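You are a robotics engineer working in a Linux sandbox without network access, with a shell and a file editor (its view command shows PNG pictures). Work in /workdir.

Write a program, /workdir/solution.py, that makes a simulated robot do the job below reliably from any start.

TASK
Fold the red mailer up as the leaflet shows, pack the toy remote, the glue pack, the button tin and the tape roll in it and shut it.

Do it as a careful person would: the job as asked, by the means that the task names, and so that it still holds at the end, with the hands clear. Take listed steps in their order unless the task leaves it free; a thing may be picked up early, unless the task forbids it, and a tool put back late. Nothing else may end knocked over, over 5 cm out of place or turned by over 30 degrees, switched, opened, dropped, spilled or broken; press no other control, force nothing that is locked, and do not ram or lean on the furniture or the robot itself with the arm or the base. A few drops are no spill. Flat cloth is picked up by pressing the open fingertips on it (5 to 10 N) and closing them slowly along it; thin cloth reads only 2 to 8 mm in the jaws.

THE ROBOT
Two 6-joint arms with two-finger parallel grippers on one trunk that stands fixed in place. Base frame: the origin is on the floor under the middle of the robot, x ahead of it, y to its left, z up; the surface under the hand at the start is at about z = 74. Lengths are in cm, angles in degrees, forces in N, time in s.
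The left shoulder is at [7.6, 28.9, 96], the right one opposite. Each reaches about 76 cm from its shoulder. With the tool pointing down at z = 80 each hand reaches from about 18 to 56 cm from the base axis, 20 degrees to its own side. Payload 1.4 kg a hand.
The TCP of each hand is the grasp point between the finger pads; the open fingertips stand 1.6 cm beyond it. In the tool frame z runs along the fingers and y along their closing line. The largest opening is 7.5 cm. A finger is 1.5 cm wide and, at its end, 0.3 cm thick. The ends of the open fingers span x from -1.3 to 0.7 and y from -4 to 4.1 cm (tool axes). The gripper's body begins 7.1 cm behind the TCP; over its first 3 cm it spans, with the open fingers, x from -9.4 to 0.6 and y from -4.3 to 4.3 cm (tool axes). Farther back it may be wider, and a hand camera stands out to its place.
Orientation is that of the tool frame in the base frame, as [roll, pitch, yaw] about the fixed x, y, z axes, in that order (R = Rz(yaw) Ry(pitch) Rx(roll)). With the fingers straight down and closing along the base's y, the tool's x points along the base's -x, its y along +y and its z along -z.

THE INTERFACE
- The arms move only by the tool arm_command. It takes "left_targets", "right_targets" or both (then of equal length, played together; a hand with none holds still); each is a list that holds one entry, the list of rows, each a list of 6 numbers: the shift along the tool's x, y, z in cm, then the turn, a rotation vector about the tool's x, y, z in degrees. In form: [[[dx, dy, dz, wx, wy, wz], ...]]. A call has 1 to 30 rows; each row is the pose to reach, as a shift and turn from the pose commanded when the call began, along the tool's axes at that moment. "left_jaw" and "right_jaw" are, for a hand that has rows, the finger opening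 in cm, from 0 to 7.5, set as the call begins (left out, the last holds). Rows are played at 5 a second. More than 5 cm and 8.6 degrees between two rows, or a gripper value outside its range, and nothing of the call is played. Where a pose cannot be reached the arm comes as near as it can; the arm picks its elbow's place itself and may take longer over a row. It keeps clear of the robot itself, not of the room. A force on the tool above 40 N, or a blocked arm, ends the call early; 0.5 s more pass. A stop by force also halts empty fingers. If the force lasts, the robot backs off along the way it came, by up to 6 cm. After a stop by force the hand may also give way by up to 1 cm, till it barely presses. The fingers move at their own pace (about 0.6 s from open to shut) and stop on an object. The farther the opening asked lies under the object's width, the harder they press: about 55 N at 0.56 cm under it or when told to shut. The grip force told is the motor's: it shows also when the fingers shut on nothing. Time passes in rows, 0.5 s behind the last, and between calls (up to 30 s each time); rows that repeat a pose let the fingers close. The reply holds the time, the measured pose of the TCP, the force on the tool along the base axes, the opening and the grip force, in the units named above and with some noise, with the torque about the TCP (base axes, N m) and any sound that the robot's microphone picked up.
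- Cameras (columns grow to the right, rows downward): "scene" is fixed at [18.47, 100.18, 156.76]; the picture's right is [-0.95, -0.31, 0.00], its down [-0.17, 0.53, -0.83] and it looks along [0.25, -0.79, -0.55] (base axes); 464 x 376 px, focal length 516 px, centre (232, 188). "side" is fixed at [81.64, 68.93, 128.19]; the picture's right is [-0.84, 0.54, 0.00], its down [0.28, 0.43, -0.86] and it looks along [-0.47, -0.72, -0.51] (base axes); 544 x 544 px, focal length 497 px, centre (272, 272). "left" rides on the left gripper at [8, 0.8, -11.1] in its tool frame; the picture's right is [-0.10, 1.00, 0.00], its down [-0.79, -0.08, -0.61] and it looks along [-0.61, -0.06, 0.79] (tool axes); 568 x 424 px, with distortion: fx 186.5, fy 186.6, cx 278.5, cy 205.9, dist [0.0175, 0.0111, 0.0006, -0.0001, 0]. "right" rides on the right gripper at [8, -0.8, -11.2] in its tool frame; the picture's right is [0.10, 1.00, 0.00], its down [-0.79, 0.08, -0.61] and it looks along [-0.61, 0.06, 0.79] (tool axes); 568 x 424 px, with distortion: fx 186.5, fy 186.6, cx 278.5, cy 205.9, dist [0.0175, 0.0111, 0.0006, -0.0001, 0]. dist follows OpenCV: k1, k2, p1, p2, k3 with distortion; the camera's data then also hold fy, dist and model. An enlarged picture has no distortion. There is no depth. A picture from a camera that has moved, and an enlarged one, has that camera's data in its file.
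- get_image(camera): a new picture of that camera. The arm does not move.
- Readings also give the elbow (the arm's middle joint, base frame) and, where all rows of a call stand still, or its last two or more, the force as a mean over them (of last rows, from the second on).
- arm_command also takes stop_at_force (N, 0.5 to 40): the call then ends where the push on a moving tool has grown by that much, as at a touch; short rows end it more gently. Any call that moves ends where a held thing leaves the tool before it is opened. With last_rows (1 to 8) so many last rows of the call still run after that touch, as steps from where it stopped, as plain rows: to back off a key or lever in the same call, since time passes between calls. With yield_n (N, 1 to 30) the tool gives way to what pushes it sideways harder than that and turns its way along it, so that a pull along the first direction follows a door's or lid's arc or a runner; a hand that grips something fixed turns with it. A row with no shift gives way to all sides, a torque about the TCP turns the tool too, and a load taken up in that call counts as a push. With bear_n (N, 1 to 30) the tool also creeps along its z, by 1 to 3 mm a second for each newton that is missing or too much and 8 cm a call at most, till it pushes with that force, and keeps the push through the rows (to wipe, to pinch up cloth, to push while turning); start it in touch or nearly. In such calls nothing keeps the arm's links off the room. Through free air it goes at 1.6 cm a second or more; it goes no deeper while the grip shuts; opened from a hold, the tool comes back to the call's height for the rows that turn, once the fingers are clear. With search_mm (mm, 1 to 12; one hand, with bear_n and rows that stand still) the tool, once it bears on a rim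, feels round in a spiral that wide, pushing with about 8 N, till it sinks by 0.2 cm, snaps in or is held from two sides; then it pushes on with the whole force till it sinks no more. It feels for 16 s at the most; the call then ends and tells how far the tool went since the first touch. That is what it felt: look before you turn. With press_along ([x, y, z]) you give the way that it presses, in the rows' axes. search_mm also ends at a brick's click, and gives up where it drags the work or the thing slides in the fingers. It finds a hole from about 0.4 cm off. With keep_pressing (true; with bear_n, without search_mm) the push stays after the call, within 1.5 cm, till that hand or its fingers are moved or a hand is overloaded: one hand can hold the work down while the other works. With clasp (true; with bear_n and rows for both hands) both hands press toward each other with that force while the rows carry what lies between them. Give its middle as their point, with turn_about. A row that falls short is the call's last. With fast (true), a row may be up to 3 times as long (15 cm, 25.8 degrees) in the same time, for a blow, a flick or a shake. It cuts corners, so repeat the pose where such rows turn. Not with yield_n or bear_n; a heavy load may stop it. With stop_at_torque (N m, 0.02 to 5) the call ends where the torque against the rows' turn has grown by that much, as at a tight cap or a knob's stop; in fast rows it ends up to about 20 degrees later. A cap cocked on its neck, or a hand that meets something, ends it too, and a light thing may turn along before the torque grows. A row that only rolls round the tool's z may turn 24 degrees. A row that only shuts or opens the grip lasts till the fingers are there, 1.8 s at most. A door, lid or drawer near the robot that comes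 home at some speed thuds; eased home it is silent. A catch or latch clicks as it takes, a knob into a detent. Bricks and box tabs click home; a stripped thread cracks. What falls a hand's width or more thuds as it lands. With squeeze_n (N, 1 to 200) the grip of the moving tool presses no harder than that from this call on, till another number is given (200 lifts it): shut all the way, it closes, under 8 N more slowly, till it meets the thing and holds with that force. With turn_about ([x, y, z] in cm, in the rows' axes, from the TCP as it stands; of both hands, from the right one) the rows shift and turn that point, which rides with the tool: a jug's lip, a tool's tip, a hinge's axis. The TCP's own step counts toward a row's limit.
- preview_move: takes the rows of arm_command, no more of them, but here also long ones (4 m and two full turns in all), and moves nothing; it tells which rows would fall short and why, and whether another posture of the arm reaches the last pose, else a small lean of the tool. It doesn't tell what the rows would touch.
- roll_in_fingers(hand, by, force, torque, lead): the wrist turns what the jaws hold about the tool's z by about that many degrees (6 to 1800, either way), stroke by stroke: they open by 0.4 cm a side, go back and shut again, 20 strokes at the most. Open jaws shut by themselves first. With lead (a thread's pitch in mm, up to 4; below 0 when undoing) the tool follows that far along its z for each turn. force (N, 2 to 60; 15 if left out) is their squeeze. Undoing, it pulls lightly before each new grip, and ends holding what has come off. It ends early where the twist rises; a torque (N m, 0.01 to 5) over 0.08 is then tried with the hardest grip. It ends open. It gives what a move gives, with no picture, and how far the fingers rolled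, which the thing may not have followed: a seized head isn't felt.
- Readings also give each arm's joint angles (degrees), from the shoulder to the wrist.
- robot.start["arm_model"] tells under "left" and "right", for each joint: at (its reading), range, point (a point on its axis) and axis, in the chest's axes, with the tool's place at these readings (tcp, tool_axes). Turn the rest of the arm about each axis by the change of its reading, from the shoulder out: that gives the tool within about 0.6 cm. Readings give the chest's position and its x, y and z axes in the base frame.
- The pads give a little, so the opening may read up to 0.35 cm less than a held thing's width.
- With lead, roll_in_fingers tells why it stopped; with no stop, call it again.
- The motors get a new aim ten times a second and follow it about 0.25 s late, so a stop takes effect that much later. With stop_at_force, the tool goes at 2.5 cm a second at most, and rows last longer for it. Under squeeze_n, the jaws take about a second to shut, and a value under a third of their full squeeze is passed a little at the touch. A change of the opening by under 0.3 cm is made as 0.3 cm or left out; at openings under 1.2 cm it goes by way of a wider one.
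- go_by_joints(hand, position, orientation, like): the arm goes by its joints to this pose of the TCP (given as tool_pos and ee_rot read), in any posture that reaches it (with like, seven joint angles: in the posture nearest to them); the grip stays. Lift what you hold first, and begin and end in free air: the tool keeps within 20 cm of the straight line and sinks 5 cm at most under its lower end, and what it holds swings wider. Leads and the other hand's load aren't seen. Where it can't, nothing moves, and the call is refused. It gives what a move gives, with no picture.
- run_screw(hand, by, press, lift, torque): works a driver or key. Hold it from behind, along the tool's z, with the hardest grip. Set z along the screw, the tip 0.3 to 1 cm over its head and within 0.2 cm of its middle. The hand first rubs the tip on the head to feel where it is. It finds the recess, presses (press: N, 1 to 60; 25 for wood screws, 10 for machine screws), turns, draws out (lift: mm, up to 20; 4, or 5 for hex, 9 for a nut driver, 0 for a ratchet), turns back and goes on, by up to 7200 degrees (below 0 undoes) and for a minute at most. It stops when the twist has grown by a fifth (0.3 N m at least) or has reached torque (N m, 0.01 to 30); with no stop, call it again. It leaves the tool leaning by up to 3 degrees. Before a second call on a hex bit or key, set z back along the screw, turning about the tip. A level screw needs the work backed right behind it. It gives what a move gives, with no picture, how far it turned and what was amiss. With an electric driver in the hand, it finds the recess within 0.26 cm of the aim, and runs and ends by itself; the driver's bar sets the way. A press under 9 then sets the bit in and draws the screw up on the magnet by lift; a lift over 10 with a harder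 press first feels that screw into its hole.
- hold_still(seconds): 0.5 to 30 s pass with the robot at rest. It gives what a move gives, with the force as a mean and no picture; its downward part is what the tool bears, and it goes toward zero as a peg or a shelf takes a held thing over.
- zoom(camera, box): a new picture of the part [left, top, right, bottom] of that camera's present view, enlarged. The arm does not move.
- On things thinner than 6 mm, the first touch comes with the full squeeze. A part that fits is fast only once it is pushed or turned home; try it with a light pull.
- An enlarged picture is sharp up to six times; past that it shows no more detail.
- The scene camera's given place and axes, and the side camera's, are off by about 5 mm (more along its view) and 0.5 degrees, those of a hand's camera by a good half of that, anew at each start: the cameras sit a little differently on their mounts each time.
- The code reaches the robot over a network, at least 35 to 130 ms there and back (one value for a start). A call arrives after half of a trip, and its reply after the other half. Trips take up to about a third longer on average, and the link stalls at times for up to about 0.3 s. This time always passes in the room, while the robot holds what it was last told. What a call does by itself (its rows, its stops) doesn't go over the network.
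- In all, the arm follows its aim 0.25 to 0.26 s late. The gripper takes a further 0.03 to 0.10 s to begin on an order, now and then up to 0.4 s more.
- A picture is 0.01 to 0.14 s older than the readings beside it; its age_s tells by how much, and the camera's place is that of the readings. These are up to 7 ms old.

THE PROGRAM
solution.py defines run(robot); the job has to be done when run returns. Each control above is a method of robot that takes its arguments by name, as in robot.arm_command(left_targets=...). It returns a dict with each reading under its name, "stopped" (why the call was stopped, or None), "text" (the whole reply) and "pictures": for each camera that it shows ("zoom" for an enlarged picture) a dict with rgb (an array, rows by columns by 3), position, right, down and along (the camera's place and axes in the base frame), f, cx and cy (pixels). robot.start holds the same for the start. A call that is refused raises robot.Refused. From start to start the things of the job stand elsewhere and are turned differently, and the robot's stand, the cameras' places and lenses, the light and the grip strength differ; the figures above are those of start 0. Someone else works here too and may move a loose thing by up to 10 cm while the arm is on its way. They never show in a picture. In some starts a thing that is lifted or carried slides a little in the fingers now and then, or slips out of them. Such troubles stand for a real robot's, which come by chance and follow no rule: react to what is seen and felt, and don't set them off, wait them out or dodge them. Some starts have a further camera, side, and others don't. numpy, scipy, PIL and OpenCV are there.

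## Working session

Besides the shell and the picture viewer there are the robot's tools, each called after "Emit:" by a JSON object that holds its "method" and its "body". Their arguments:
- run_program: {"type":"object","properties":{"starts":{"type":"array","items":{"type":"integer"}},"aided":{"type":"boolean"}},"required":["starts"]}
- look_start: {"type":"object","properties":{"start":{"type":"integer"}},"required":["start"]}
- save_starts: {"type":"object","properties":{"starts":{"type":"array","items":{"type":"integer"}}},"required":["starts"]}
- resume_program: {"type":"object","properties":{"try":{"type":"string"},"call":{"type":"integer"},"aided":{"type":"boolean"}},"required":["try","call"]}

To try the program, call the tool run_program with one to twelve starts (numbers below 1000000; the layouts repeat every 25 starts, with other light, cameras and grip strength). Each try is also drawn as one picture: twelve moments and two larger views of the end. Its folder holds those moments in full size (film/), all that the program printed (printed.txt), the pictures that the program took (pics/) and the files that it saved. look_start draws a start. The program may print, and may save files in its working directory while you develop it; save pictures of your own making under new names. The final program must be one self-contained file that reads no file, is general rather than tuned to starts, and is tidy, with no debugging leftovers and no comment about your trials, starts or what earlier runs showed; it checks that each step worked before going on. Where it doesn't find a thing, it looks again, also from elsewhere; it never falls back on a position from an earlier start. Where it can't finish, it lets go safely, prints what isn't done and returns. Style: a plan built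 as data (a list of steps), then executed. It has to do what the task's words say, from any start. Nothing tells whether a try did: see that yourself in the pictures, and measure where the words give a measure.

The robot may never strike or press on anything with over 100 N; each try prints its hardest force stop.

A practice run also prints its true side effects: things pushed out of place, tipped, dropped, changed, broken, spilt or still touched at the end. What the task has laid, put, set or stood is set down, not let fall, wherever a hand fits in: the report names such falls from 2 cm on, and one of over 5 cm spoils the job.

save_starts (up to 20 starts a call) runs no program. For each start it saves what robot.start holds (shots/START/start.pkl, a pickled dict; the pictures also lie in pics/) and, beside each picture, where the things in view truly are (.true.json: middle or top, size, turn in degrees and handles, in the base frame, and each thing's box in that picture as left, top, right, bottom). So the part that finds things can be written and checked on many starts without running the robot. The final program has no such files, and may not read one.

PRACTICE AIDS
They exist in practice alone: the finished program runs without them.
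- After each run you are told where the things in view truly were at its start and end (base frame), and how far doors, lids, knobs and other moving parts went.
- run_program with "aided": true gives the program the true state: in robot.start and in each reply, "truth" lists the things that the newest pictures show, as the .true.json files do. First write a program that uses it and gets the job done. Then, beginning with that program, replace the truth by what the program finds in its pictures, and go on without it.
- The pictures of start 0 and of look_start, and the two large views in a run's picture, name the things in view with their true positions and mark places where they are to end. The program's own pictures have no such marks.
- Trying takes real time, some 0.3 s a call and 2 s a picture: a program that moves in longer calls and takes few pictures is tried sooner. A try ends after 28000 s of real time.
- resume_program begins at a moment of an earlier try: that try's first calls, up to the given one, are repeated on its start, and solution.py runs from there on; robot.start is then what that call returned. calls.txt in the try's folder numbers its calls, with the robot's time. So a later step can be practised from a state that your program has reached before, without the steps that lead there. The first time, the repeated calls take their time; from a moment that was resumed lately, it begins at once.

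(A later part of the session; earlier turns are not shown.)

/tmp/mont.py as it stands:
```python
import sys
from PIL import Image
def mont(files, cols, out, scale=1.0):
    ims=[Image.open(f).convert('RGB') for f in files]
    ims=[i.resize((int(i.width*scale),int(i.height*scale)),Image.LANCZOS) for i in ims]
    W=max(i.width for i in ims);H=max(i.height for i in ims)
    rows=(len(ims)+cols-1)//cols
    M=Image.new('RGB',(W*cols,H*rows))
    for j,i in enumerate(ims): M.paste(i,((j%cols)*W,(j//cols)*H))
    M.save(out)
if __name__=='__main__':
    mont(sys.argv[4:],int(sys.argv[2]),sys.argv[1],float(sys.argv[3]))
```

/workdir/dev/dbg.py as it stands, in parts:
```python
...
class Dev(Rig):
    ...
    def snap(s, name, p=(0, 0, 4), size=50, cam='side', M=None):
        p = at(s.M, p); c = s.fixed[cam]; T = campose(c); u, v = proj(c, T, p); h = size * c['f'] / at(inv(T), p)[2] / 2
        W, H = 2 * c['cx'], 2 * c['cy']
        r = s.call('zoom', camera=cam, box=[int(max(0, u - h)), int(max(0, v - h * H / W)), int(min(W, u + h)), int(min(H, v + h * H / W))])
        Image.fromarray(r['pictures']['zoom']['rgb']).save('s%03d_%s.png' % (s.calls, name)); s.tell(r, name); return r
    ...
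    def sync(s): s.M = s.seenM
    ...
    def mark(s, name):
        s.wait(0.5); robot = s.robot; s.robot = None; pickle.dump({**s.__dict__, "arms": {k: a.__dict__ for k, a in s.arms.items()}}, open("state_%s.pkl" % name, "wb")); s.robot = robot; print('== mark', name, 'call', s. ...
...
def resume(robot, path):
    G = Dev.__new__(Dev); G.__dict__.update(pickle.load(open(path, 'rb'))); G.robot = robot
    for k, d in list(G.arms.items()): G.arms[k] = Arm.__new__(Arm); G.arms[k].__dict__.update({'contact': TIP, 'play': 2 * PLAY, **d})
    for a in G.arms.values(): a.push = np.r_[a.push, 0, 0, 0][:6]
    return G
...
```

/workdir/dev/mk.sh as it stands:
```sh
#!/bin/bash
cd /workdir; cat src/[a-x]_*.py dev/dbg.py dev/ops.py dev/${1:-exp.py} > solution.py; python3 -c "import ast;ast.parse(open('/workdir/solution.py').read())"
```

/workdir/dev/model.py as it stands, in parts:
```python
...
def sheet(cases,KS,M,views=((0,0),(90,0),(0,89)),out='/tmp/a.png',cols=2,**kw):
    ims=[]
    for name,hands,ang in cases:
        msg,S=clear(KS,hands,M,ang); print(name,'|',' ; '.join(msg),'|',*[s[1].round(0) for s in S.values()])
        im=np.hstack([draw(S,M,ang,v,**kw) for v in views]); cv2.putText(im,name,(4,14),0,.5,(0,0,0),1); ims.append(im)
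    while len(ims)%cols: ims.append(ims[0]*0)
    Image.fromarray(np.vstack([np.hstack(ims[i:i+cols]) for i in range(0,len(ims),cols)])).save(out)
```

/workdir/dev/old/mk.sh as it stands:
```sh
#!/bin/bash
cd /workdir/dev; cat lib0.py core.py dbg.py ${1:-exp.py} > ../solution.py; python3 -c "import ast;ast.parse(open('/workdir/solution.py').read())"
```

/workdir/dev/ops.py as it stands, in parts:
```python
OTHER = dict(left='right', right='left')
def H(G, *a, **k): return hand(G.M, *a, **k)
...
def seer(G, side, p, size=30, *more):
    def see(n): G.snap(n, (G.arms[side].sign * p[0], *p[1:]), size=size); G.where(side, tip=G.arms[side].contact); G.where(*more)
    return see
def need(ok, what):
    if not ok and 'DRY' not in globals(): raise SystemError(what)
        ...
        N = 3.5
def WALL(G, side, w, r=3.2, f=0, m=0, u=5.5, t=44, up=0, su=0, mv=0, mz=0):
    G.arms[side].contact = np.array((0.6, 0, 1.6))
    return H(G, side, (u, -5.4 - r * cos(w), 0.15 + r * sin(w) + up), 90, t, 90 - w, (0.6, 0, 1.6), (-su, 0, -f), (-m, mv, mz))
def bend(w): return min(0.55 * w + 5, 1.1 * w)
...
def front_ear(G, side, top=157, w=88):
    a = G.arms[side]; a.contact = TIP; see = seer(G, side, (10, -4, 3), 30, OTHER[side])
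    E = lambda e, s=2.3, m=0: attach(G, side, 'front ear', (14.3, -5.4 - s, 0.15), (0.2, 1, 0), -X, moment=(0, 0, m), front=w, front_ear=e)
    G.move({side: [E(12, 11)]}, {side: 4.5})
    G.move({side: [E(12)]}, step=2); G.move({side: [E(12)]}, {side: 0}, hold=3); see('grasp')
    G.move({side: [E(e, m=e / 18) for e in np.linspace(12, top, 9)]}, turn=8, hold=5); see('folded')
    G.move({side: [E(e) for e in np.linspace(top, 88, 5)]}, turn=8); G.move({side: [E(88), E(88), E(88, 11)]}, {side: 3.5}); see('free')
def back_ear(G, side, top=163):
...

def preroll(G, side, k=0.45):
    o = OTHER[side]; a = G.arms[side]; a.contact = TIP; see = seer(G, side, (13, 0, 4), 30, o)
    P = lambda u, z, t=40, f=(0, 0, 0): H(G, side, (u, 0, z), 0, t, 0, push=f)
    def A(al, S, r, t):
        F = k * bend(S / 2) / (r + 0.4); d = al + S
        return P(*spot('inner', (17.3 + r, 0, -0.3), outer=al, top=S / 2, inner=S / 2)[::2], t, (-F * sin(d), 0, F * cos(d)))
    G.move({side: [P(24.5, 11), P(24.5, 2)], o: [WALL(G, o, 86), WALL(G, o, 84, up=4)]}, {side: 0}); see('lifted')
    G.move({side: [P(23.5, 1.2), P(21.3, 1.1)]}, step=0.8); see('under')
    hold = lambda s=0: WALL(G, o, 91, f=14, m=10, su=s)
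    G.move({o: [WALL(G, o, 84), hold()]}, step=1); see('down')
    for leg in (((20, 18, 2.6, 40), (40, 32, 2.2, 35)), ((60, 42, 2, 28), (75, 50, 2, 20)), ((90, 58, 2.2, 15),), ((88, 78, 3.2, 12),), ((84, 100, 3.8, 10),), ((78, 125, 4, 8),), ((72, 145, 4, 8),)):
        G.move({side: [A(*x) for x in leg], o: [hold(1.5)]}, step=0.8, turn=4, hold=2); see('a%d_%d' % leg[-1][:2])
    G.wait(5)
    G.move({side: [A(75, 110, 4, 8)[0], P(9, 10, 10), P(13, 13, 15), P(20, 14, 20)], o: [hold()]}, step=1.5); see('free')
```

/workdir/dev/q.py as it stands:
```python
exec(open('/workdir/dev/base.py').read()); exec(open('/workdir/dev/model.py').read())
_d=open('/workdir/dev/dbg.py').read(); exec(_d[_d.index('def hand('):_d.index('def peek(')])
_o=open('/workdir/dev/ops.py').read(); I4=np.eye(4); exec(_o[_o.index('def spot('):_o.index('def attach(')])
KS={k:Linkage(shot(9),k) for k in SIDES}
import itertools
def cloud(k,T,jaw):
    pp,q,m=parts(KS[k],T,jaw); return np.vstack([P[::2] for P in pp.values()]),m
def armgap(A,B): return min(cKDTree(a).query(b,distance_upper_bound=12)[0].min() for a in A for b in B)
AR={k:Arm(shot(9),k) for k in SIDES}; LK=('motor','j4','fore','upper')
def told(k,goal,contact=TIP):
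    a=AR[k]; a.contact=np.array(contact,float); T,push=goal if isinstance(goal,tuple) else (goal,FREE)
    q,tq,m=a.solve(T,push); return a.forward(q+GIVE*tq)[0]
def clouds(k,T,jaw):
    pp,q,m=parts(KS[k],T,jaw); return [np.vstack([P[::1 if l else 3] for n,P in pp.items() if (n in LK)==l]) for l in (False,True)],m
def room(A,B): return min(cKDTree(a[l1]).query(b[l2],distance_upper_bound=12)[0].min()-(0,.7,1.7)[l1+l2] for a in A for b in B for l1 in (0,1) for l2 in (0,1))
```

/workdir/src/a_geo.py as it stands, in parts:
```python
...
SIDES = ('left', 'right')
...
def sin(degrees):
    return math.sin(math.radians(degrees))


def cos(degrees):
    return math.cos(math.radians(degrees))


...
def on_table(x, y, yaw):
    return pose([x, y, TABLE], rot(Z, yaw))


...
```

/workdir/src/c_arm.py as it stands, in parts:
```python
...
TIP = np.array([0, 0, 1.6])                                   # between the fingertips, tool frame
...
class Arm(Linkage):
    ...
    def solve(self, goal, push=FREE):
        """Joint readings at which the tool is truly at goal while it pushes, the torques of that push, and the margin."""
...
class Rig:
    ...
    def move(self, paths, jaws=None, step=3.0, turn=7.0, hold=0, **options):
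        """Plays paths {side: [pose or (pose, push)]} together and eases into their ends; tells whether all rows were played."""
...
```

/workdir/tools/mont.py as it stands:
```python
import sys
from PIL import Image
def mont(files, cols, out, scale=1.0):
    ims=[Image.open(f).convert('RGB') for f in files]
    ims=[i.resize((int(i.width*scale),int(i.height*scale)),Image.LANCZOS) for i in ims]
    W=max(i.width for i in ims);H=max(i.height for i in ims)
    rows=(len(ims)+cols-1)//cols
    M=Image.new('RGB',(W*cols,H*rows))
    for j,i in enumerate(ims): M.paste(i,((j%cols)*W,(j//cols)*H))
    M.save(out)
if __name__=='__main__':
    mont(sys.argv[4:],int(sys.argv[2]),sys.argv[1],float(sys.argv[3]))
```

View /tmp/a.png

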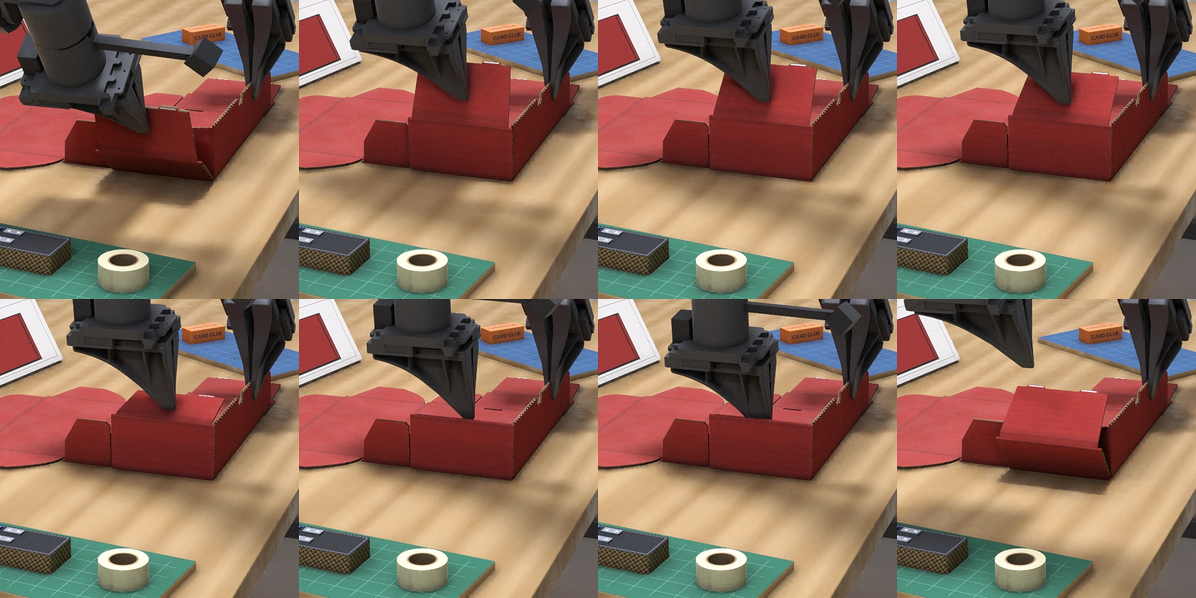

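```bash
cd /workdir; cat > dev/exp.py <<'E'
def run(robot):
    G = resume(robot, '/workdir/runs/052_start9/state_rolled.pkl'); G.M = G.seenM
    side, o = 'left', 'right'; see = seer(G, side, (9, 0, 3), 20)
    P = lambda u, z, t, fu=0, fz=0: H(G, side, (u, 0, z), 0, t, 0, push=(fu, 0, -fz))
    hold = lambda s=0: WALL(G, o, 89, f=16, m=8, su=s)
    G.move({side: [P(17, 7, 20), P(15.3, 5.5, 20), P(12, 6.3, 15, -2), P(10, 6.8, 10, -2, 1), P(8.3, 6.3, 10, -1.5, 3)], o: [hold(1)]}, step=0.8); see('a')
    G.move({side: [P(8.2, 5.2, 5, 0, 4), P(8.5, 3.8, 0, 2.5, 3)], o: [hold(-1)]}, step=0.6, hold=2); see('b')
    G.move({side: [P(9.2, 2.8, -10, 4.5, 2)], o: [hold(-2)]}, step=0.6, hold=2); see('c')
    for f in (5, 8, 11):
        G.move({side: [P(9.7, 2.3, -15, f, 2)], o: [hold(-f / 2)]}, step=0.6, hold=4); see('f%d' % f)
    G.move({side: [P(9.5, 2.3, -15), P(8, 3, -10), P(7, 8, 0), P(10, 13, 10)], o: [hold()]}, step=1.2); see('free')
    G.mark('click')
E
bash dev/mk.sh; python3 dev/dry.py 9 38.5 1.7 -90 | grep -E "IK|ARMS|Error|top|BODY|TABLE"
```

```text
(no output)
```

Emit:
{"method": "resume_program", "body": {"try": "052_start9", "call": 108, "aided": true}}

```text
start 9: the program ran to its end; ended at 203 s after 15 calls; force stops 0; side effects: mailer front is still touched; picture: runs/053_start9/film.png
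truly, at the start (base frame, cm): red mailer middle [42.2, 4.6, 74.1], turned -92.0 degrees; toy remote middle [46.3, 36.3, 75.7], turned -5.0 degrees; red mailer inside top [42.6, 4.6, 74.3], turned -92.0 degrees; glue pack middle [49.2, -38.2, 75.8], turned -130.0 degrees; button tin middle [39.8, -32.4, 75.8], turned -122.0 degrees; tape roll middle [33.4, 37.8, 75.7], turned 83.0 degrees; red mailer right front ear middle [33.6, -8.0, 74.1], turned to -0.0 degrees (shut 90.0, open 0.0); red mailer right wall top middle [41.7, -12.4, 74.1], turned to 0.0 degrees (shut 90.0, open 0.0); red mailer right outer wall middle [41.8, -9.2, 74.1], turned to -0.0 degrees (shut 90.0, open 0.0); red mailer right inner wall middle [41.5, -15.6, 74.1], turned to 0.0 degrees (shut 90.0, open 0.0); red mailer left front ear middle [34.5, 17.7, 74.1], turned to -0.0 degrees (shut 90.0, open 0.0); red mailer front wall middle [34.0, 4.9, 74.1], turned to -0.0 degrees (shut 90.0, open 0.0); red mailer right back ear middle [50.0, -8.6, 74.1], turned to 0.0 degrees (shut 90.0, open 0.0); red mailer left outer wall middle [42.7, 18.3, 74.1], turned to -0.0 degrees (shut 90.0, open 0.0); red mailer left wall top middle [42.8, 21.6, 74.1], turned to 0.0 degrees (shut 90.0, open 0.0); red mailer left inner wall middle [42.9, 24.7, 74.1], turned to 0.0 degrees (shut 90.0, open 0.0)
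truly, at the end (base frame, cm): red mailer middle [38.6, 1.4, 74.2], turned -89.0 degrees; toy remote middle [46.3, 36.3, 75.7], turned -5.0 degrees; red mailer inside top [39.0, 1.4, 74.3], turned -89.0 degrees; glue pack middle [49.2, -38.2, 75.8], turned -130.0 degrees; button tin middle [39.8, -32.4, 75.8], turned -122.0 degrees; tape roll middle [33.4, 37.8, 75.7], turned 83.0 degrees; red mailer front wall middle [33.2, 1.3, 77.0], turned to 89.1 degrees (shut 90.0, open 0.0); red mailer right front ear middle [33.5, -11.5, 76.9], turned to 3.1 degrees (shut 90.0, open 0.0); red mailer left wall top middle [38.5, 11.9, 80.0], turned to 75.7 degrees (shut 90.0, open 0.0); red mailer right outer wall middle [38.8, -12.4, 74.2], turned to 0.1 degrees (shut 90.0, open 0.0); red mailer left inner wall middle [38.5, 11.5, 77.3], turned to 103.3 degrees (shut 90.0, open 0.0); red mailer left outer wall middle [38.5, 12.2, 77.1], turned to 89.7 degrees (shut 90.0, open 0.0); red mailer left front ear middle [35.4, 11.9, 77.0], turned to 89.5 degrees (shut 90.0, open 0.0); red mailer right wall top middle [38.8, -15.6, 74.2], turned to 0.8 degrees (shut 90.0, open 0.0); red mailer left back ear middle [46.6, 12.1, 76.5], turned to 86.5 degrees (shut 90.0, open 0.0); red mailer right inner wall middle [38.9, -18.8, 74.3], turned to 1.1 degrees (shut 90.0, open 0.0)
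truly, parts that move: red mailer right front ear turns from 90 (shut) to 0 (open) degrees: -0 at the start, -0 to 3.1 on the way, 3.1 at the end; red mailer right wall top turns from 90 (shut) to 0 (open) degrees: 0 at the start, 0 to 0.8 on the way, 0.8 at the end; red mailer right outer wall turns from 90 (shut) to 0 (open) degrees: -0 at the start, -0 to 0.1 on the way, 0.1 at the end; red mailer right inner wall turns from 90 (shut) to 0 (open) degrees: 0 at the start, 0 to 1.1 on the way, 1.1 at the end; red mailer left front ear turns from 90 (shut) to 0 (open) degrees: -0 at the start, -0 to 90.2 on the way, 89.5 at the end; red mailer front wall turns from 90 (shut) to 0 (open) degrees: -0 at the start, -0 to 92.3 on the way, 89.1 at the end; red mailer right back ear turns from 90 (shut) to 0 (open) degrees: 0 at the start, 0 to 0.1 on the way, 0.1 at the end; red mailer left outer wall turns from 90 (shut) to 0 (open) degrees: -0 at the start, -0 to 90.5 on the way, 89.7 at the end
  [110 a] front=89 LFE=88 LBE=86 LO=75 LT=74 LI=36 RFE=3 RT=1 (38.6, 1.3, 74.2, -90.0, 0)
   l tip [-7.84  0.05  5.76] goal [-8.3 -0.   6.3] P [0.1 0.1 0.8] w 0.0 lag [ 0.3  1.3 -1.  -0.7  0.4  0.6] F [-3.1 -5.1  1.7]
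  [112 b] front=89 LFE=88 LBE=86 LO=76 LT=61 LI=58 RFE=3 RT=1 (38.6, 1.3, 74.1, -90.0, 0)
   l tip [-8.08  0.19  5.3 ] goal [-8.5 -0.   3.8] P [-2.4  0.2 -9.2] w 0.0 lag [-0.1  3.6  0.9  0.   4.6  0. ] F [-0.8 -3.9  9.5]
  [114 c] front=89 LFE=88 LBE=86 LO=78 LT=47 LI=77 RFE=3 RT=1 (38.6, 1.3, 74.1, -90.0, 0)
   l tip [-8.11  0.14  5.1 ] goal [-9.2 -0.   2.8] P [ -6.1   0.4 -11. ] w 0.0 lag [-0.9  4.4  1.6  1.2  7.1 -0.5] F [ 2.6 -2.8 10.8]
  [116 f5] front=89 LFE=89 LBE=86 LO=81 LT=34 LI=94 RFE=3 RT=1 (38.6, 1.3, 74.1, -90.0, 0)
   l tip [-8.09  0.15  4.8 ] goal [-9.7 -0.   2.3] P [ -7.8   0.5 -12.2] w 0.0 lag [-1.3  4.6  2.   1.6  7.9 -0.5] F [ 5.5 -1.4 12.9]
  [118 f8] front=89 LFE=89 LBE=86 LO=82 LT=29 LI=101 RFE=3 RT=1 (38.6, 1.3, 74.1, -90.0, 0)
   l tip [-8.02  0.22  4.59] goal [-9.7 -0.   2.3] P [-10.9   0.3 -12. ] w 0.0 lag [-2.2  4.5  2.7  4.2 11.1 -1.6] F [ 9.1 -1.7 11. ]
  [120 f11] front=89 LFE=89 LBE=86 LO=84 LT=23 LI=111 RFE=3 RT=1 (38.6, 1.3, 74.1, -90.0, 0)
   l tip [-8.    0.3   4.32] goal [-9.7 -0.   2.3] P [-13.8   0.2 -11. ] w 0.0 lag [-3.2  4.5  3.   7.2 14.1 -2.7] F [13.2 -0.1 11.7]
  [122 free] front=89 LFE=90 LBE=86 LO=90 LT=76 LI=103 RFE=3 RT=1 RI=1 (38.6, 1.4, 74.2, -89.0, 0)
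   l tip [-10.03  -0.18  13.01] goal [-10.  -0.  13.] P [0.1 0.5 0.8] w 0.0 lag [-0.6 -1.5  0.8  0.1 -1.  -0.9] F [3.3 5.1 0. ]
== mark click call 123
```

```bash
cd /workdir; grep -v " tip " runs/053_start9/printed.txt | cut -c1-150; tail -16 runs/053_start9/calls.txt | cut -c1-200; cd runs/053_start9; python3 ../../tools/mont.py /tmp/a.png 4 0.6 $(ls s*.png | tail -8)
```

```text
  [110 a] front=89 LFE=88 LBE=86 LO=75 LT=74 LI=36 RFE=3 RT=1 (38.6, 1.3, 74.2, -90.0, 0)
  [112 b] front=89 LFE=88 LBE=86 LO=76 LT=61 LI=58 RFE=3 RT=1 (38.6, 1.3, 74.1, -90.0, 0)
  [114 c] front=89 LFE=88 LBE=86 LO=78 LT=47 LI=77 RFE=3 RT=1 (38.6, 1.3, 74.1, -90.0, 0)
  [116 f5] front=89 LFE=89 LBE=86 LO=81 LT=34 LI=94 RFE=3 RT=1 (38.6, 1.3, 74.1, -90.0, 0)
  [118 f8] front=89 LFE=89 LBE=86 LO=82 LT=29 LI=101 RFE=3 RT=1 (38.6, 1.3, 74.1, -90.0, 0)
  [120 f11] front=89 LFE=89 LBE=86 LO=84 LT=23 LI=111 RFE=3 RT=1 (38.6, 1.3, 74.1, -90.0, 0)
  [122 free] front=89 LFE=90 LBE=86 LO=90 LT=76 LI=103 RFE=3 RT=1 RI=1 (38.6, 1.4, 74.2, -89.0, 0)
== mark click call 123
108 181.2 s hold_still
109 186.6 s arm_command
110 186.7 s zoom
111 188.9 s arm_command
112 188.9 s zoom
113 190.9 s arm_command
114 191.0 s zoom
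115 193.4 s arm_command
116 193.4 s zoom
117 195.2 s arm_command
118 195.3 s zoom
119 197.1 s arm_command
120 197.1 s zoom
121 201.6 s arm_command
122 201.6 s zoom
123 202.9 s hold_still
```

View /tmp/a.png

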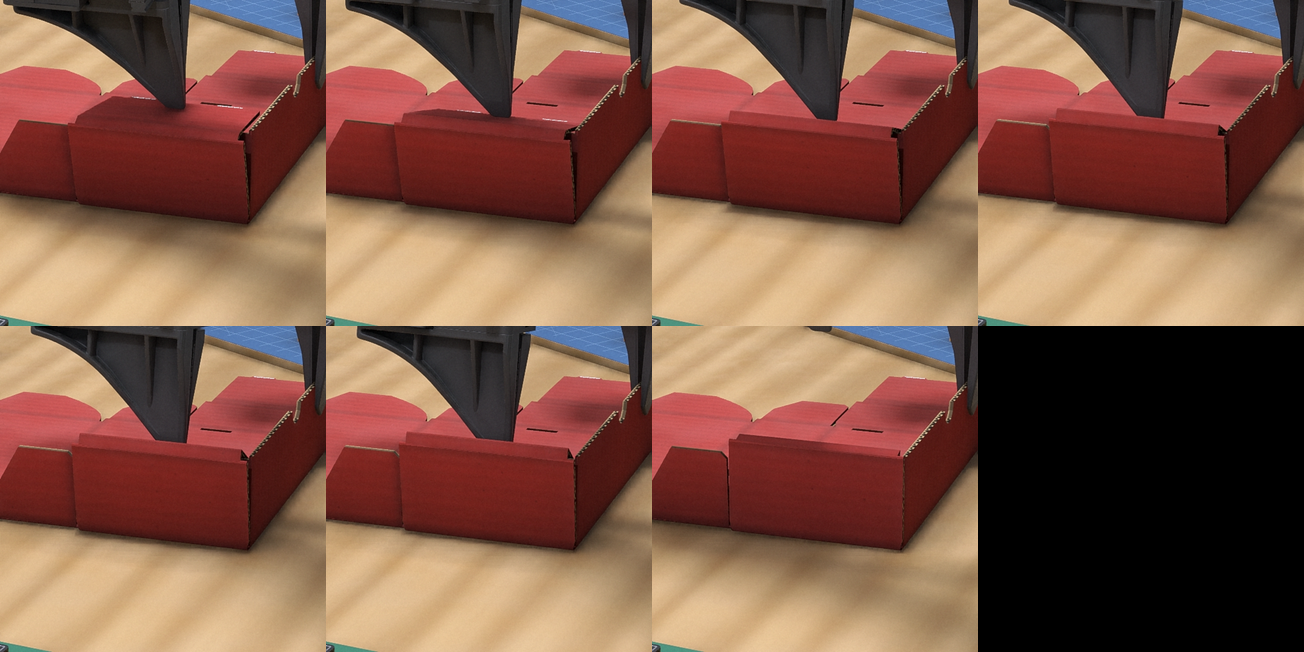

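```bash
cd /workdir; python3 - <<'E'
s=open('dev/ops.py').read()
s=s[:s.index('def preroll(')]
s=s.replace("def WALL(G, side, w, r=3.2, f=0, m=0, u=5.5, t=44, up=0, su=0, mv=0, mz=0):\n","def WALL(G, side, w, r=3.2, f=0, m=0, up=0, su=0, sv=0):\n    u, t = G.__dict__.get('grip', {}).get(side, (5.5, 44))\n").replace("(-su, 0, -f), (-m, mv, mz))","(-su, sv, -f), (-m, 0, 0))")
s+='''
def hold_front(G, side, w=85):
    G.grip = {**G.__dict__.get('grip', {}), side: (7, 38)}; see = seer(G, side, (3, -5, 3), 30)
    G.move({side: [WALL(G, side, w, up=9), WALL(G, side, w, up=4)]}, {side: 3}); G.move({side: [WALL(G, side, w)]}, step=1.5)
    G.move({side: [WALL(G, side, w)]}, {side: 0}, hold=3); see('hold'); need(G.arms[side].width > 0.1, 'no wall')
def drop_front(G, side, w=85):
    G.move({side: [WALL(G, side, w)]}); G.move({side: [WALL(G, side, w)] * 2 + [WALL(G, side, w, up=5), WALL(G, side, w, up=9)]}, {side: 3})
def STRIP(G, side, u, z, t, fu=0, fz=0):
    G.arms[side].contact = TIP; return H(G, side, (u, -0.5, z), 0, t, np.interp(u, (14, 19), (33, 0)), push=(fu, 0, -fz))
def prelift(G, side):
    o = OTHER[side]; see = seer(G, side, (15, 0, 3), 30, o); P = lambda *x: STRIP(G, side, *x)
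    G.move({side: [P(24.5, 11, 40), P(24.5, 2, 40)], o: [WALL(G, o, 86), WALL(G, o, 84, up=4)]}, {side: 0})
    G.move({side: [P(23.5, 1.2, 40), P(21.3, 1.1, 40)]}, step=0.8)
    G.move({o: [WALL(G, o, 84), WALL(G, o, 90, f=12, m=10)]}, step=1)
    G.move({side: [P(20.3, 3, 40, -0.3, -1), P(19, 4.6, 40, -0.6, -1)]}, step=0.8, hold=2); see('bent')
    G.move({side: [P(20.5, 2.5, 40), P(21.5, 1.3, 40), P(24.5, 1.8, 40), P(25, 9, 35)]}, step=1.2); see('free')
def BACK(G, side, w, p, f=0, m=0, su=0, out=0, h=2.7, s=2.5):
    G.arms[side].contact = TIP; point = (10.5, 5.4 + h * cos(w) - s * sin(w) - out * sin(p), 0.15 + h * sin(w) + s * cos(w) + out * cos(p))
    return H(G, side, point, 0, 0, p, push=(-su, 0, -f), moment=(m + f * (point[1] - 5.4), 0, 0))
def raise_back(G, side, top=88):
    o = OTHER[side]; a = G.arms[side]; see = seer(G, side, (5, 5, 5), 40, o); w = 0
    low = lambda w: min(p for p in range(-30, 20, 2) if a.solve(BACK(G, side, w, p)[0])[2] > 5)
    p = low(0); G.move({side: [BACK(G, side, 0, 10, out=10), BACK(G, side, 0, p, out=4)]}, {side: 3})
    for i in range(3):
        p = max(low(w), w + 48 - top); end = min(top, w + 48 - p); print('   grasp', w, p, end)
        G.move({side: [BACK(G, side, w, p)]}, step=1.5); G.move({side: [BACK(G, side, w, p)]}, {side: 0}, hold=3); see('pinch'); need(a.width > 0.1, 'no ear')
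        G.move({side: [BACK(G, side, x, p + x - w, 8, 0.7 * min(bend(x), 1.1 * (x - w))) for x in np.linspace(w, end, 8)]}, hold=3); see('up')
        if end == top: break
        rest = 0.57 * (end - 10)
        G.move({side: [BACK(G, side, x, p + x - w, 4, 0.7 * (x - rest)) for x in np.linspace(end, rest, 4)]}); G.move({side: [BACK(G, side, rest, p + rest - w)]}, {side: 3}, hold=2); see('rest'); w = rest
def close_side(G, side, hold):
    o = OTHER[side]; see = seer(G, side, (10, 0, 4), 26, o); P = lambda *x: STRIP(G, side, *x)
    G.move({side: [P(25, 9, 35), P(24.5, 2, 40), P(23.5, 1.1, 40), P(21.3, 1.1, 40)], o: [hold(0)]}, {side: 0}, step=2); see('under')
    legs = ([(19.5, 3.8, 40, -0.5, -1), (16.6, 6.5, 35, -1.3, -0.9), (13.6, 7.8, 28, -1.5, -0.5), (11.2, 8.2, 20, -1.5)],
            [(9.3, 7.7, 15, -2.2, 0.8), (8.5, 7.1, 12, -2.5, 2.2), (8.0, 6.3, 10, -1.5, 3)], [(8.1, 5.2, 8, 0, 4), (8.6, 3.9, 4, 2.5, 2.5)], [(9.2, 3.5, -4, 4, 1.5), (9.7, 3.3, -10, 5, 1)], [(9.7, 3.3, -10, 8, 1)])
    for leg in legs: G.move({side: [P(*x) for x in leg], o: [hold(-leg[-1][3] / 2)]}, step=0.7, turn=5, hold=2); see('roll')
    G.move({side: [P(9.6, 3.3, -10), P(8, 4, -5), P(7.5, 8, 5), P(12, 12, 15)], o: [hold(0)]}, step=1.2); see('free')
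'''
open('dev/ops.py','w').write(s)
E
cat > dev/exp.py <<'E'
def run(robot):
    G = resume(robot, '/workdir/runs/051_start9/state_lears.pkl'); G.M = G.seenM
    prelift(G, 'left'); hold_front(G, 'left', 90); drop_front(G, 'right', 90); G.move({'left': [WALL(G, 'left', 88, f=8)]}); G.snap('swap'); G.sync()
    front_ear(G, 'right'); back_ear(G, 'right'); prelift(G, 'right'); G.sync(); G.mark('ears')
    raise_back(G, 'right'); G.mark('back')
    drop_front(G, 'left')
    close_side(G, 'left', lambda s: BACK(G, 'right', 88, 48, 16, 30, s)); G.mark('left')
E
bash dev/mk.sh; python3 dev/dry.py 9 38.5 1.7 -90 | grep -E "IK|ARMS|Error|top|BODY|TABLE|grasp "
cat > /tmp/t.py <<'E'
exec(open('/workdir/dev/q.py').read())
exec(open('/workdir/dev/ops.py').read())
class G: M=on_table(38.5,1.7,-90); arms=AR
base={'front':85,'back':88,**{k+' '+e+' ear':88 for k in SIDES for e in('front','back')},'right outer':15,'right top':10}
cases=[]
for x,(al,T,I) in (((16.6,6.5,35),(38,23,8)),((13.6,7.8,28),(62,20,8)),((8,6.3,10),(90,73,10)),((9.7,3.3,-10),(90,90,90))):
    cases.append((str(x),{'left':(STRIP(G,'left',*x)[0],0),'right':(BACK(G,'right',88,48)[0],0.3)},{**base,'left outer':al,'left top':T,'left inner':I}))
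sheet(cases,KS,G.M)
E
python3 /tmp/t.py
```

```text
  IK right margin -0 [23. 74. 24. 88. 86. 25.]
   grasp 0 -6 54
   grasp 25.08 -8 81.08
   grasp 40.51559999999999 0.5155999999999921 88
  BODY call 153 0.1 right row 15
  BODY call 155 0.1 right row 0
  BODY call 157 0.3 right row 0
  BODY call 159 0.1 right row 3
  BODY call 161 -0.1 right row 3
  BODY call 163 -0.3 right row 0
  BODY call 165 -0.1 right row 0
(16.6, 6.5, 35) | l.f+/Linner 0.0 ; l.f-/Linner 0.0 ; r.f+/Rfront ear 0.6 ; r.f+/Rback ear 0.1 ; r.f-/Rfront ear 0.5 ; r.f-/Rback ear 0.0 | [  2.  22. 126.  15.  56.   3.] [ 40.  28. 133. -21. 119.  30.]
(13.6, 7.8, 28) | l.f+/Linner 0.0 ; l.f-/Linner 0.0 ; r.f+/Rfront ear 0.6 ; r.f+/Rback ear 0.1 ; r.f-/Rfront ear 0.5 ; r.f-/Rback ear 0.0 | [ 13.   9. 142.  -9.  69.  11.] [ 40.  28. 133. -21. 119.  30.]
(8, 6.3, 10) | l.f+/Linner 0.0 ; l.f-/Linner 0.0 ; r.f+/Rfront ear 0.6 ; r.f+/Rback ear 0.1 ; r.f-/Rfront ear 0.5 ; r.f-/Rback ear 0.0 | [ 33.  15. 133.  -1.  99.  28.] [ 40.  28. 133. -21. 119.  30.]
(9.7, 3.3, -10) | l.f+/Lfront ear 0.5 ; l.f+/Lback ear 0.7 ; l.f+/Louter 0.5 ; l.f+/Ltop 0.0 ; l.f+/Linner 0.0 ; l.f-/Lfront ear 0.8 ; l.f-/Louter 0.9 ; l.f-/Ltop 0.7 ; l.f-/Linner 0.3 ; r.f+/Rfront ear 0.6 ; r.f+/Rback ear 0.1 ; r.f-/Rfront ear 0.5 ; r.f-/Rback ear 0.0 ; ARMS 2.7 motor-motor | [ 40.  26. 123.  11. 119.  38.] [ 40.  28. 133. -21. 119.  30.]
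```

View /tmp/a.png

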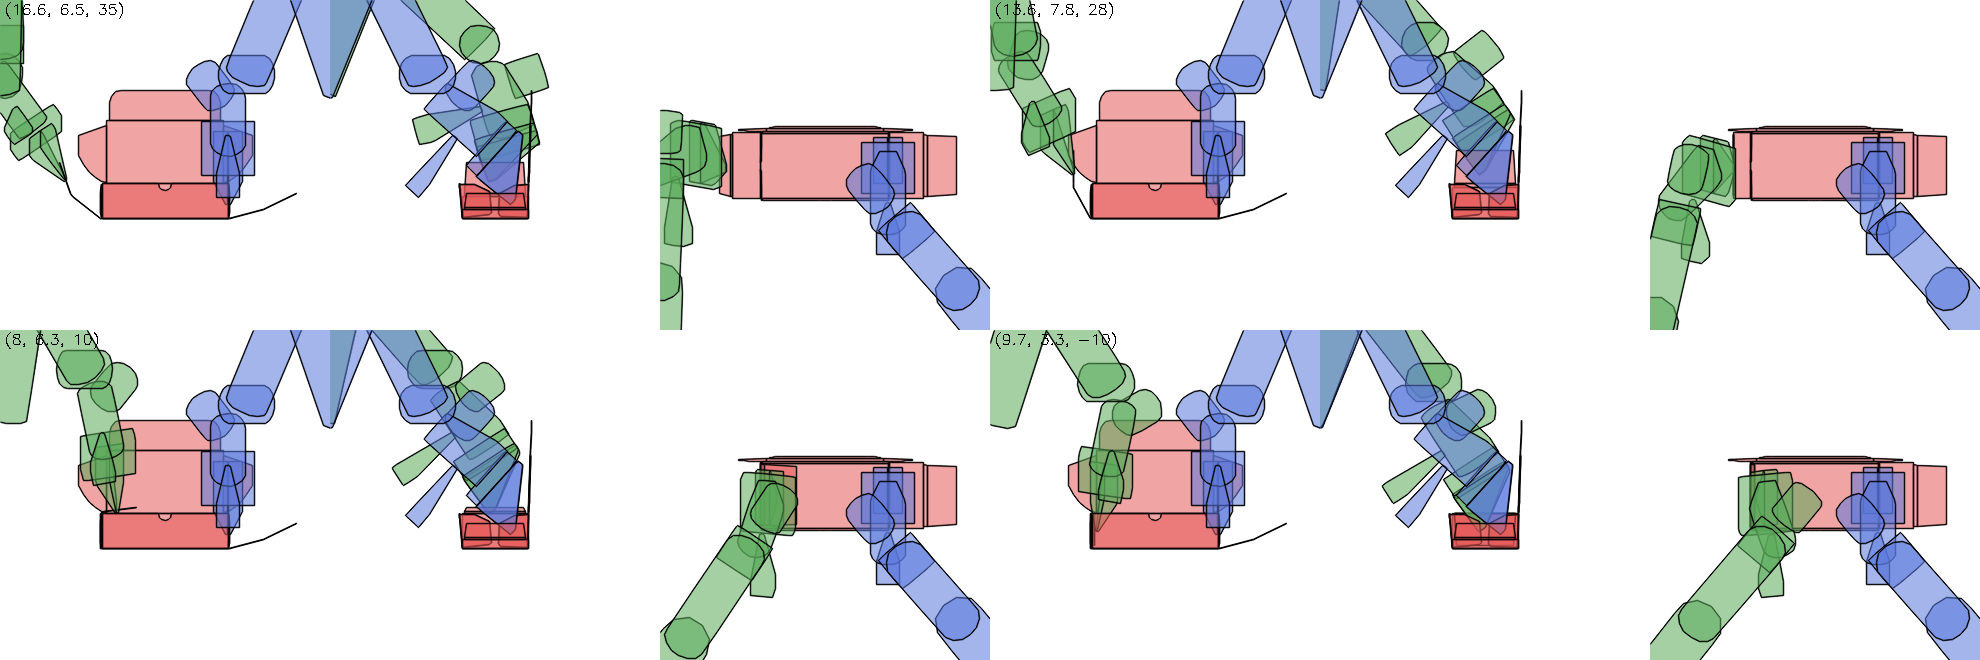

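```bash
cd /workdir; ls; ls dev src runs | head -120; cat src/a_geo.py src/b_box.py
```

```text
dev
pics
runs
shots
solution.py
src
start0
tools
dev:
base.py
calfit.py
calmodel.py
dbg.py
dry.py
exp.py
fric.py
lib0.py
mk.sh
model.py
old
ops.py
plan.py
q.py
rect.py
state_front32.pkl
t1.py
top.py

runs:
003_start1
004_start1
005_start1
006_start9
007_start9
008_start9
009_start9
010_start9
011_start9
012_start9
013_start9
014_start9
015_start9
016_start9
017_start9
018_start9
019_start9
020_start9
021_start9
022_start9
023_start9
024_start9
025_start9
026_start9
027_start9
028_start9
029_start9
030_start9
031_start9
032_start9
033_start16
033_start3
033_start9
034_start9
035_start9
036_start9
037_start9
038_start9
039_start9
040_start9
041_start3
041_start9
042_start9
043_start9
044_start9
045_start9
046_start9
047_start9
048_start9
049_start9
050_start9
051_start9
052_start9
053_start9

src:
a_geo.py
b_box.py
c_arm.py
import cmath
import math
import re

import cv2
import numpy as np
from scipy.optimize import least_squares
from scipy.spatial.transform import Rotation

TABLE = 74.0
SIDES = ('left', 'right')
X, Y, Z = np.eye(3)


# ---------------------------------------------------------------- geometry

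def unit(v):
    v = np.asarray(v, float)
    return v / math.sqrt(v @ v)


def sin(degrees):
    return math.sin(math.radians(degrees))


def cos(degrees):
    return math.cos(math.radians(degrees))


def wrap(degrees, period=360):
    return (degrees + period / 2) % period - period / 2


def rot(axis, degrees):
    return cv2.Rodrigues(unit(axis) * math.radians(degrees))[0]


def rotvec(R):
    return np.degrees(Rotation.from_matrix(R).as_rotvec())


def pose(p, R=None):
    T = np.eye(4)
    T[:3, 3] = p
    if R is not None:
        T[:3, :3] = R
    return T


def about(point, axis, degrees):
    """The turn about a line."""
    R = rot(axis, degrees)
    return pose(point - R @ point, R)


def nudge(x):
    """The pose of a shift and a rotation vector in degrees."""
    return pose(x[:3], cv2.Rodrigues(np.radians(np.asarray(x[3:6], float)))[0])


def inv(T):
    return pose(-T[:3, :3].T @ T[:3, 3], T[:3, :3].T)


def at(T, p):
    return np.asarray(p, float) @ T[:3, :3].T + T[:3, 3]


def aim(z, x):
    """The orientation with this z axis and its x axis nearest to x."""
    z = unit(z)
    x = unit(np.asarray(x, float) - z * np.dot(z, x))
    return np.column_stack([x, np.cross(z, x), z])


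def blend(A, B, s):
    turn = np.radians(rotvec(A[:3, :3].T @ B[:3, :3]))
    return pose(A[:3, 3] + s * (B[:3, 3] - A[:3, 3]), A[:3, :3] @ cv2.Rodrigues(s * turn)[0])


def gap(A, B):
    """Distance and angle between two poses."""
    cosine = (np.trace(A[:3, :3].T @ B[:3, :3]) - 1) / 2
    return np.linalg.norm(A[:3, 3] - B[:3, 3]), math.degrees(math.acos(min(1, max(-1, cosine))))


def squared(columns):
    """The rotation matrix nearest to three rounded axes."""
    u, _, v = np.linalg.svd(np.column_stack(columns))
    return u @ v


def on_table(x, y, yaw):
    return pose([x, y, TABLE], rot(Z, yaw))


def heading(T):
    return math.degrees(math.atan2(T[1, 0], T[0, 0]))


# ---------------------------------------------------------------- the mailer
# Mailer frame: the origin lies under the middle of the floor, x points to the right side wall, y to the lid.

CARD = 0.3
# name: (parent, a point of the crease, the crease's axis, outline of the right half or of the right-hand flap)
MIDDLE_PANELS = {
    'floor': (None, None, None, [(10.8, -5.4), (10.8, 5.4)]),
    'front': ('floor', (0, -5.4), -X, [(0, -10.1), (0.55, -10.25), (0.92, -10.6), (1.06, -11.15), (10.5, -11.15), (10.5, -5.4)]),
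    'back': ('floor', (0, 5.4), X, [(10.5, 5.4), (10.5, 11.2)]),
    'lid': ('back', (0, 11.2), X, [(9.68, 11.2), (9.68, 21.67)]),
    'tuck': ('lid', (0, 21.67), X, [(9.2, 21.67), (9.2, 24.7), (8.95, 25.7), (8.2, 26.48), (7.2, 26.75)]),
}
FLAPS = {
    'front ear': ('front', (10.5, 0), -Y, [(10.5, -5.55), (10.5, -11), (12.9, -10.8), (15.35, -9.4), (15.35, -5.95), (15.05, -5.55)]),
    'back ear': ('back', (10.5, 0), -Y, [(10.5, 11), (10.5, 5.55), (15.05, 5.55), (15.35, 5.95), (15.35, 9.4), (12.9, 10.8)]),
    'outer': ('floor', (10.8, 0), -Y, [(10.8, 5.5), (10.8, -5.5), (16.63, -5.5), (16.63, 5.5)]),
    'top': ('outer', (16.63, 0), -Y, [(16.63, 5.13), (16.63, -5.13), (17.3, -5.1), (17.3, 5.1)]),
    'inner': ('top', (17.3, 0), -Y, [(17.3, 5.1), (17.3, -5.1), (22.7, -4.8), (22.7, 4.8)]),
    'wing': ('lid', (9.65, 0), -Y, [(9.68, 20.85), (9.68, 11.35), (10.6, 11.5), (11.6, 12.1), (12.6, 13.05), (13.6, 14.35),
                                   (14.5, 15.8), (14.5, 19.2)]),
}


def build_panels():
    """All panels as name: (parent, crease point, crease axis, anticlockwise outline), parents first."""
    panels = {}
    for name, (parent, point, axis, half) in MIDDLE_PANELS.items():
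        outline = half + [(-u, v) for u, v in half[::-1] if u]
        panels[name] = (parent, point and np.array([*point, CARD / 2]), axis, np.array(outline, float))
    for side, s in (('left', -1), ('right', 1)):
        for name, (parent, point, axis, outline) in FLAPS.items():
            parent = parent if parent in MIDDLE_PANELS else f'{side} {parent}'
            panels[f'{side} {name}'] = (parent, np.array([s * point[0], 0, CARD / 2]), s * axis, np.array(outline)[::s] * (s, 1))
    return panels


PANELS = build_panels()


def panel_poses(place, angles):
    """For each panel the pose that carries it from the flat blank to where it is folded to."""
    poses = {}
    for name, (parent, point, axis, _) in PANELS.items():
        angle = angles.get(name, 0)
        poses[name] = place if parent is None else poses[parent] @ about(point, axis, angle) if angle else poses[parent]
    return poses
```

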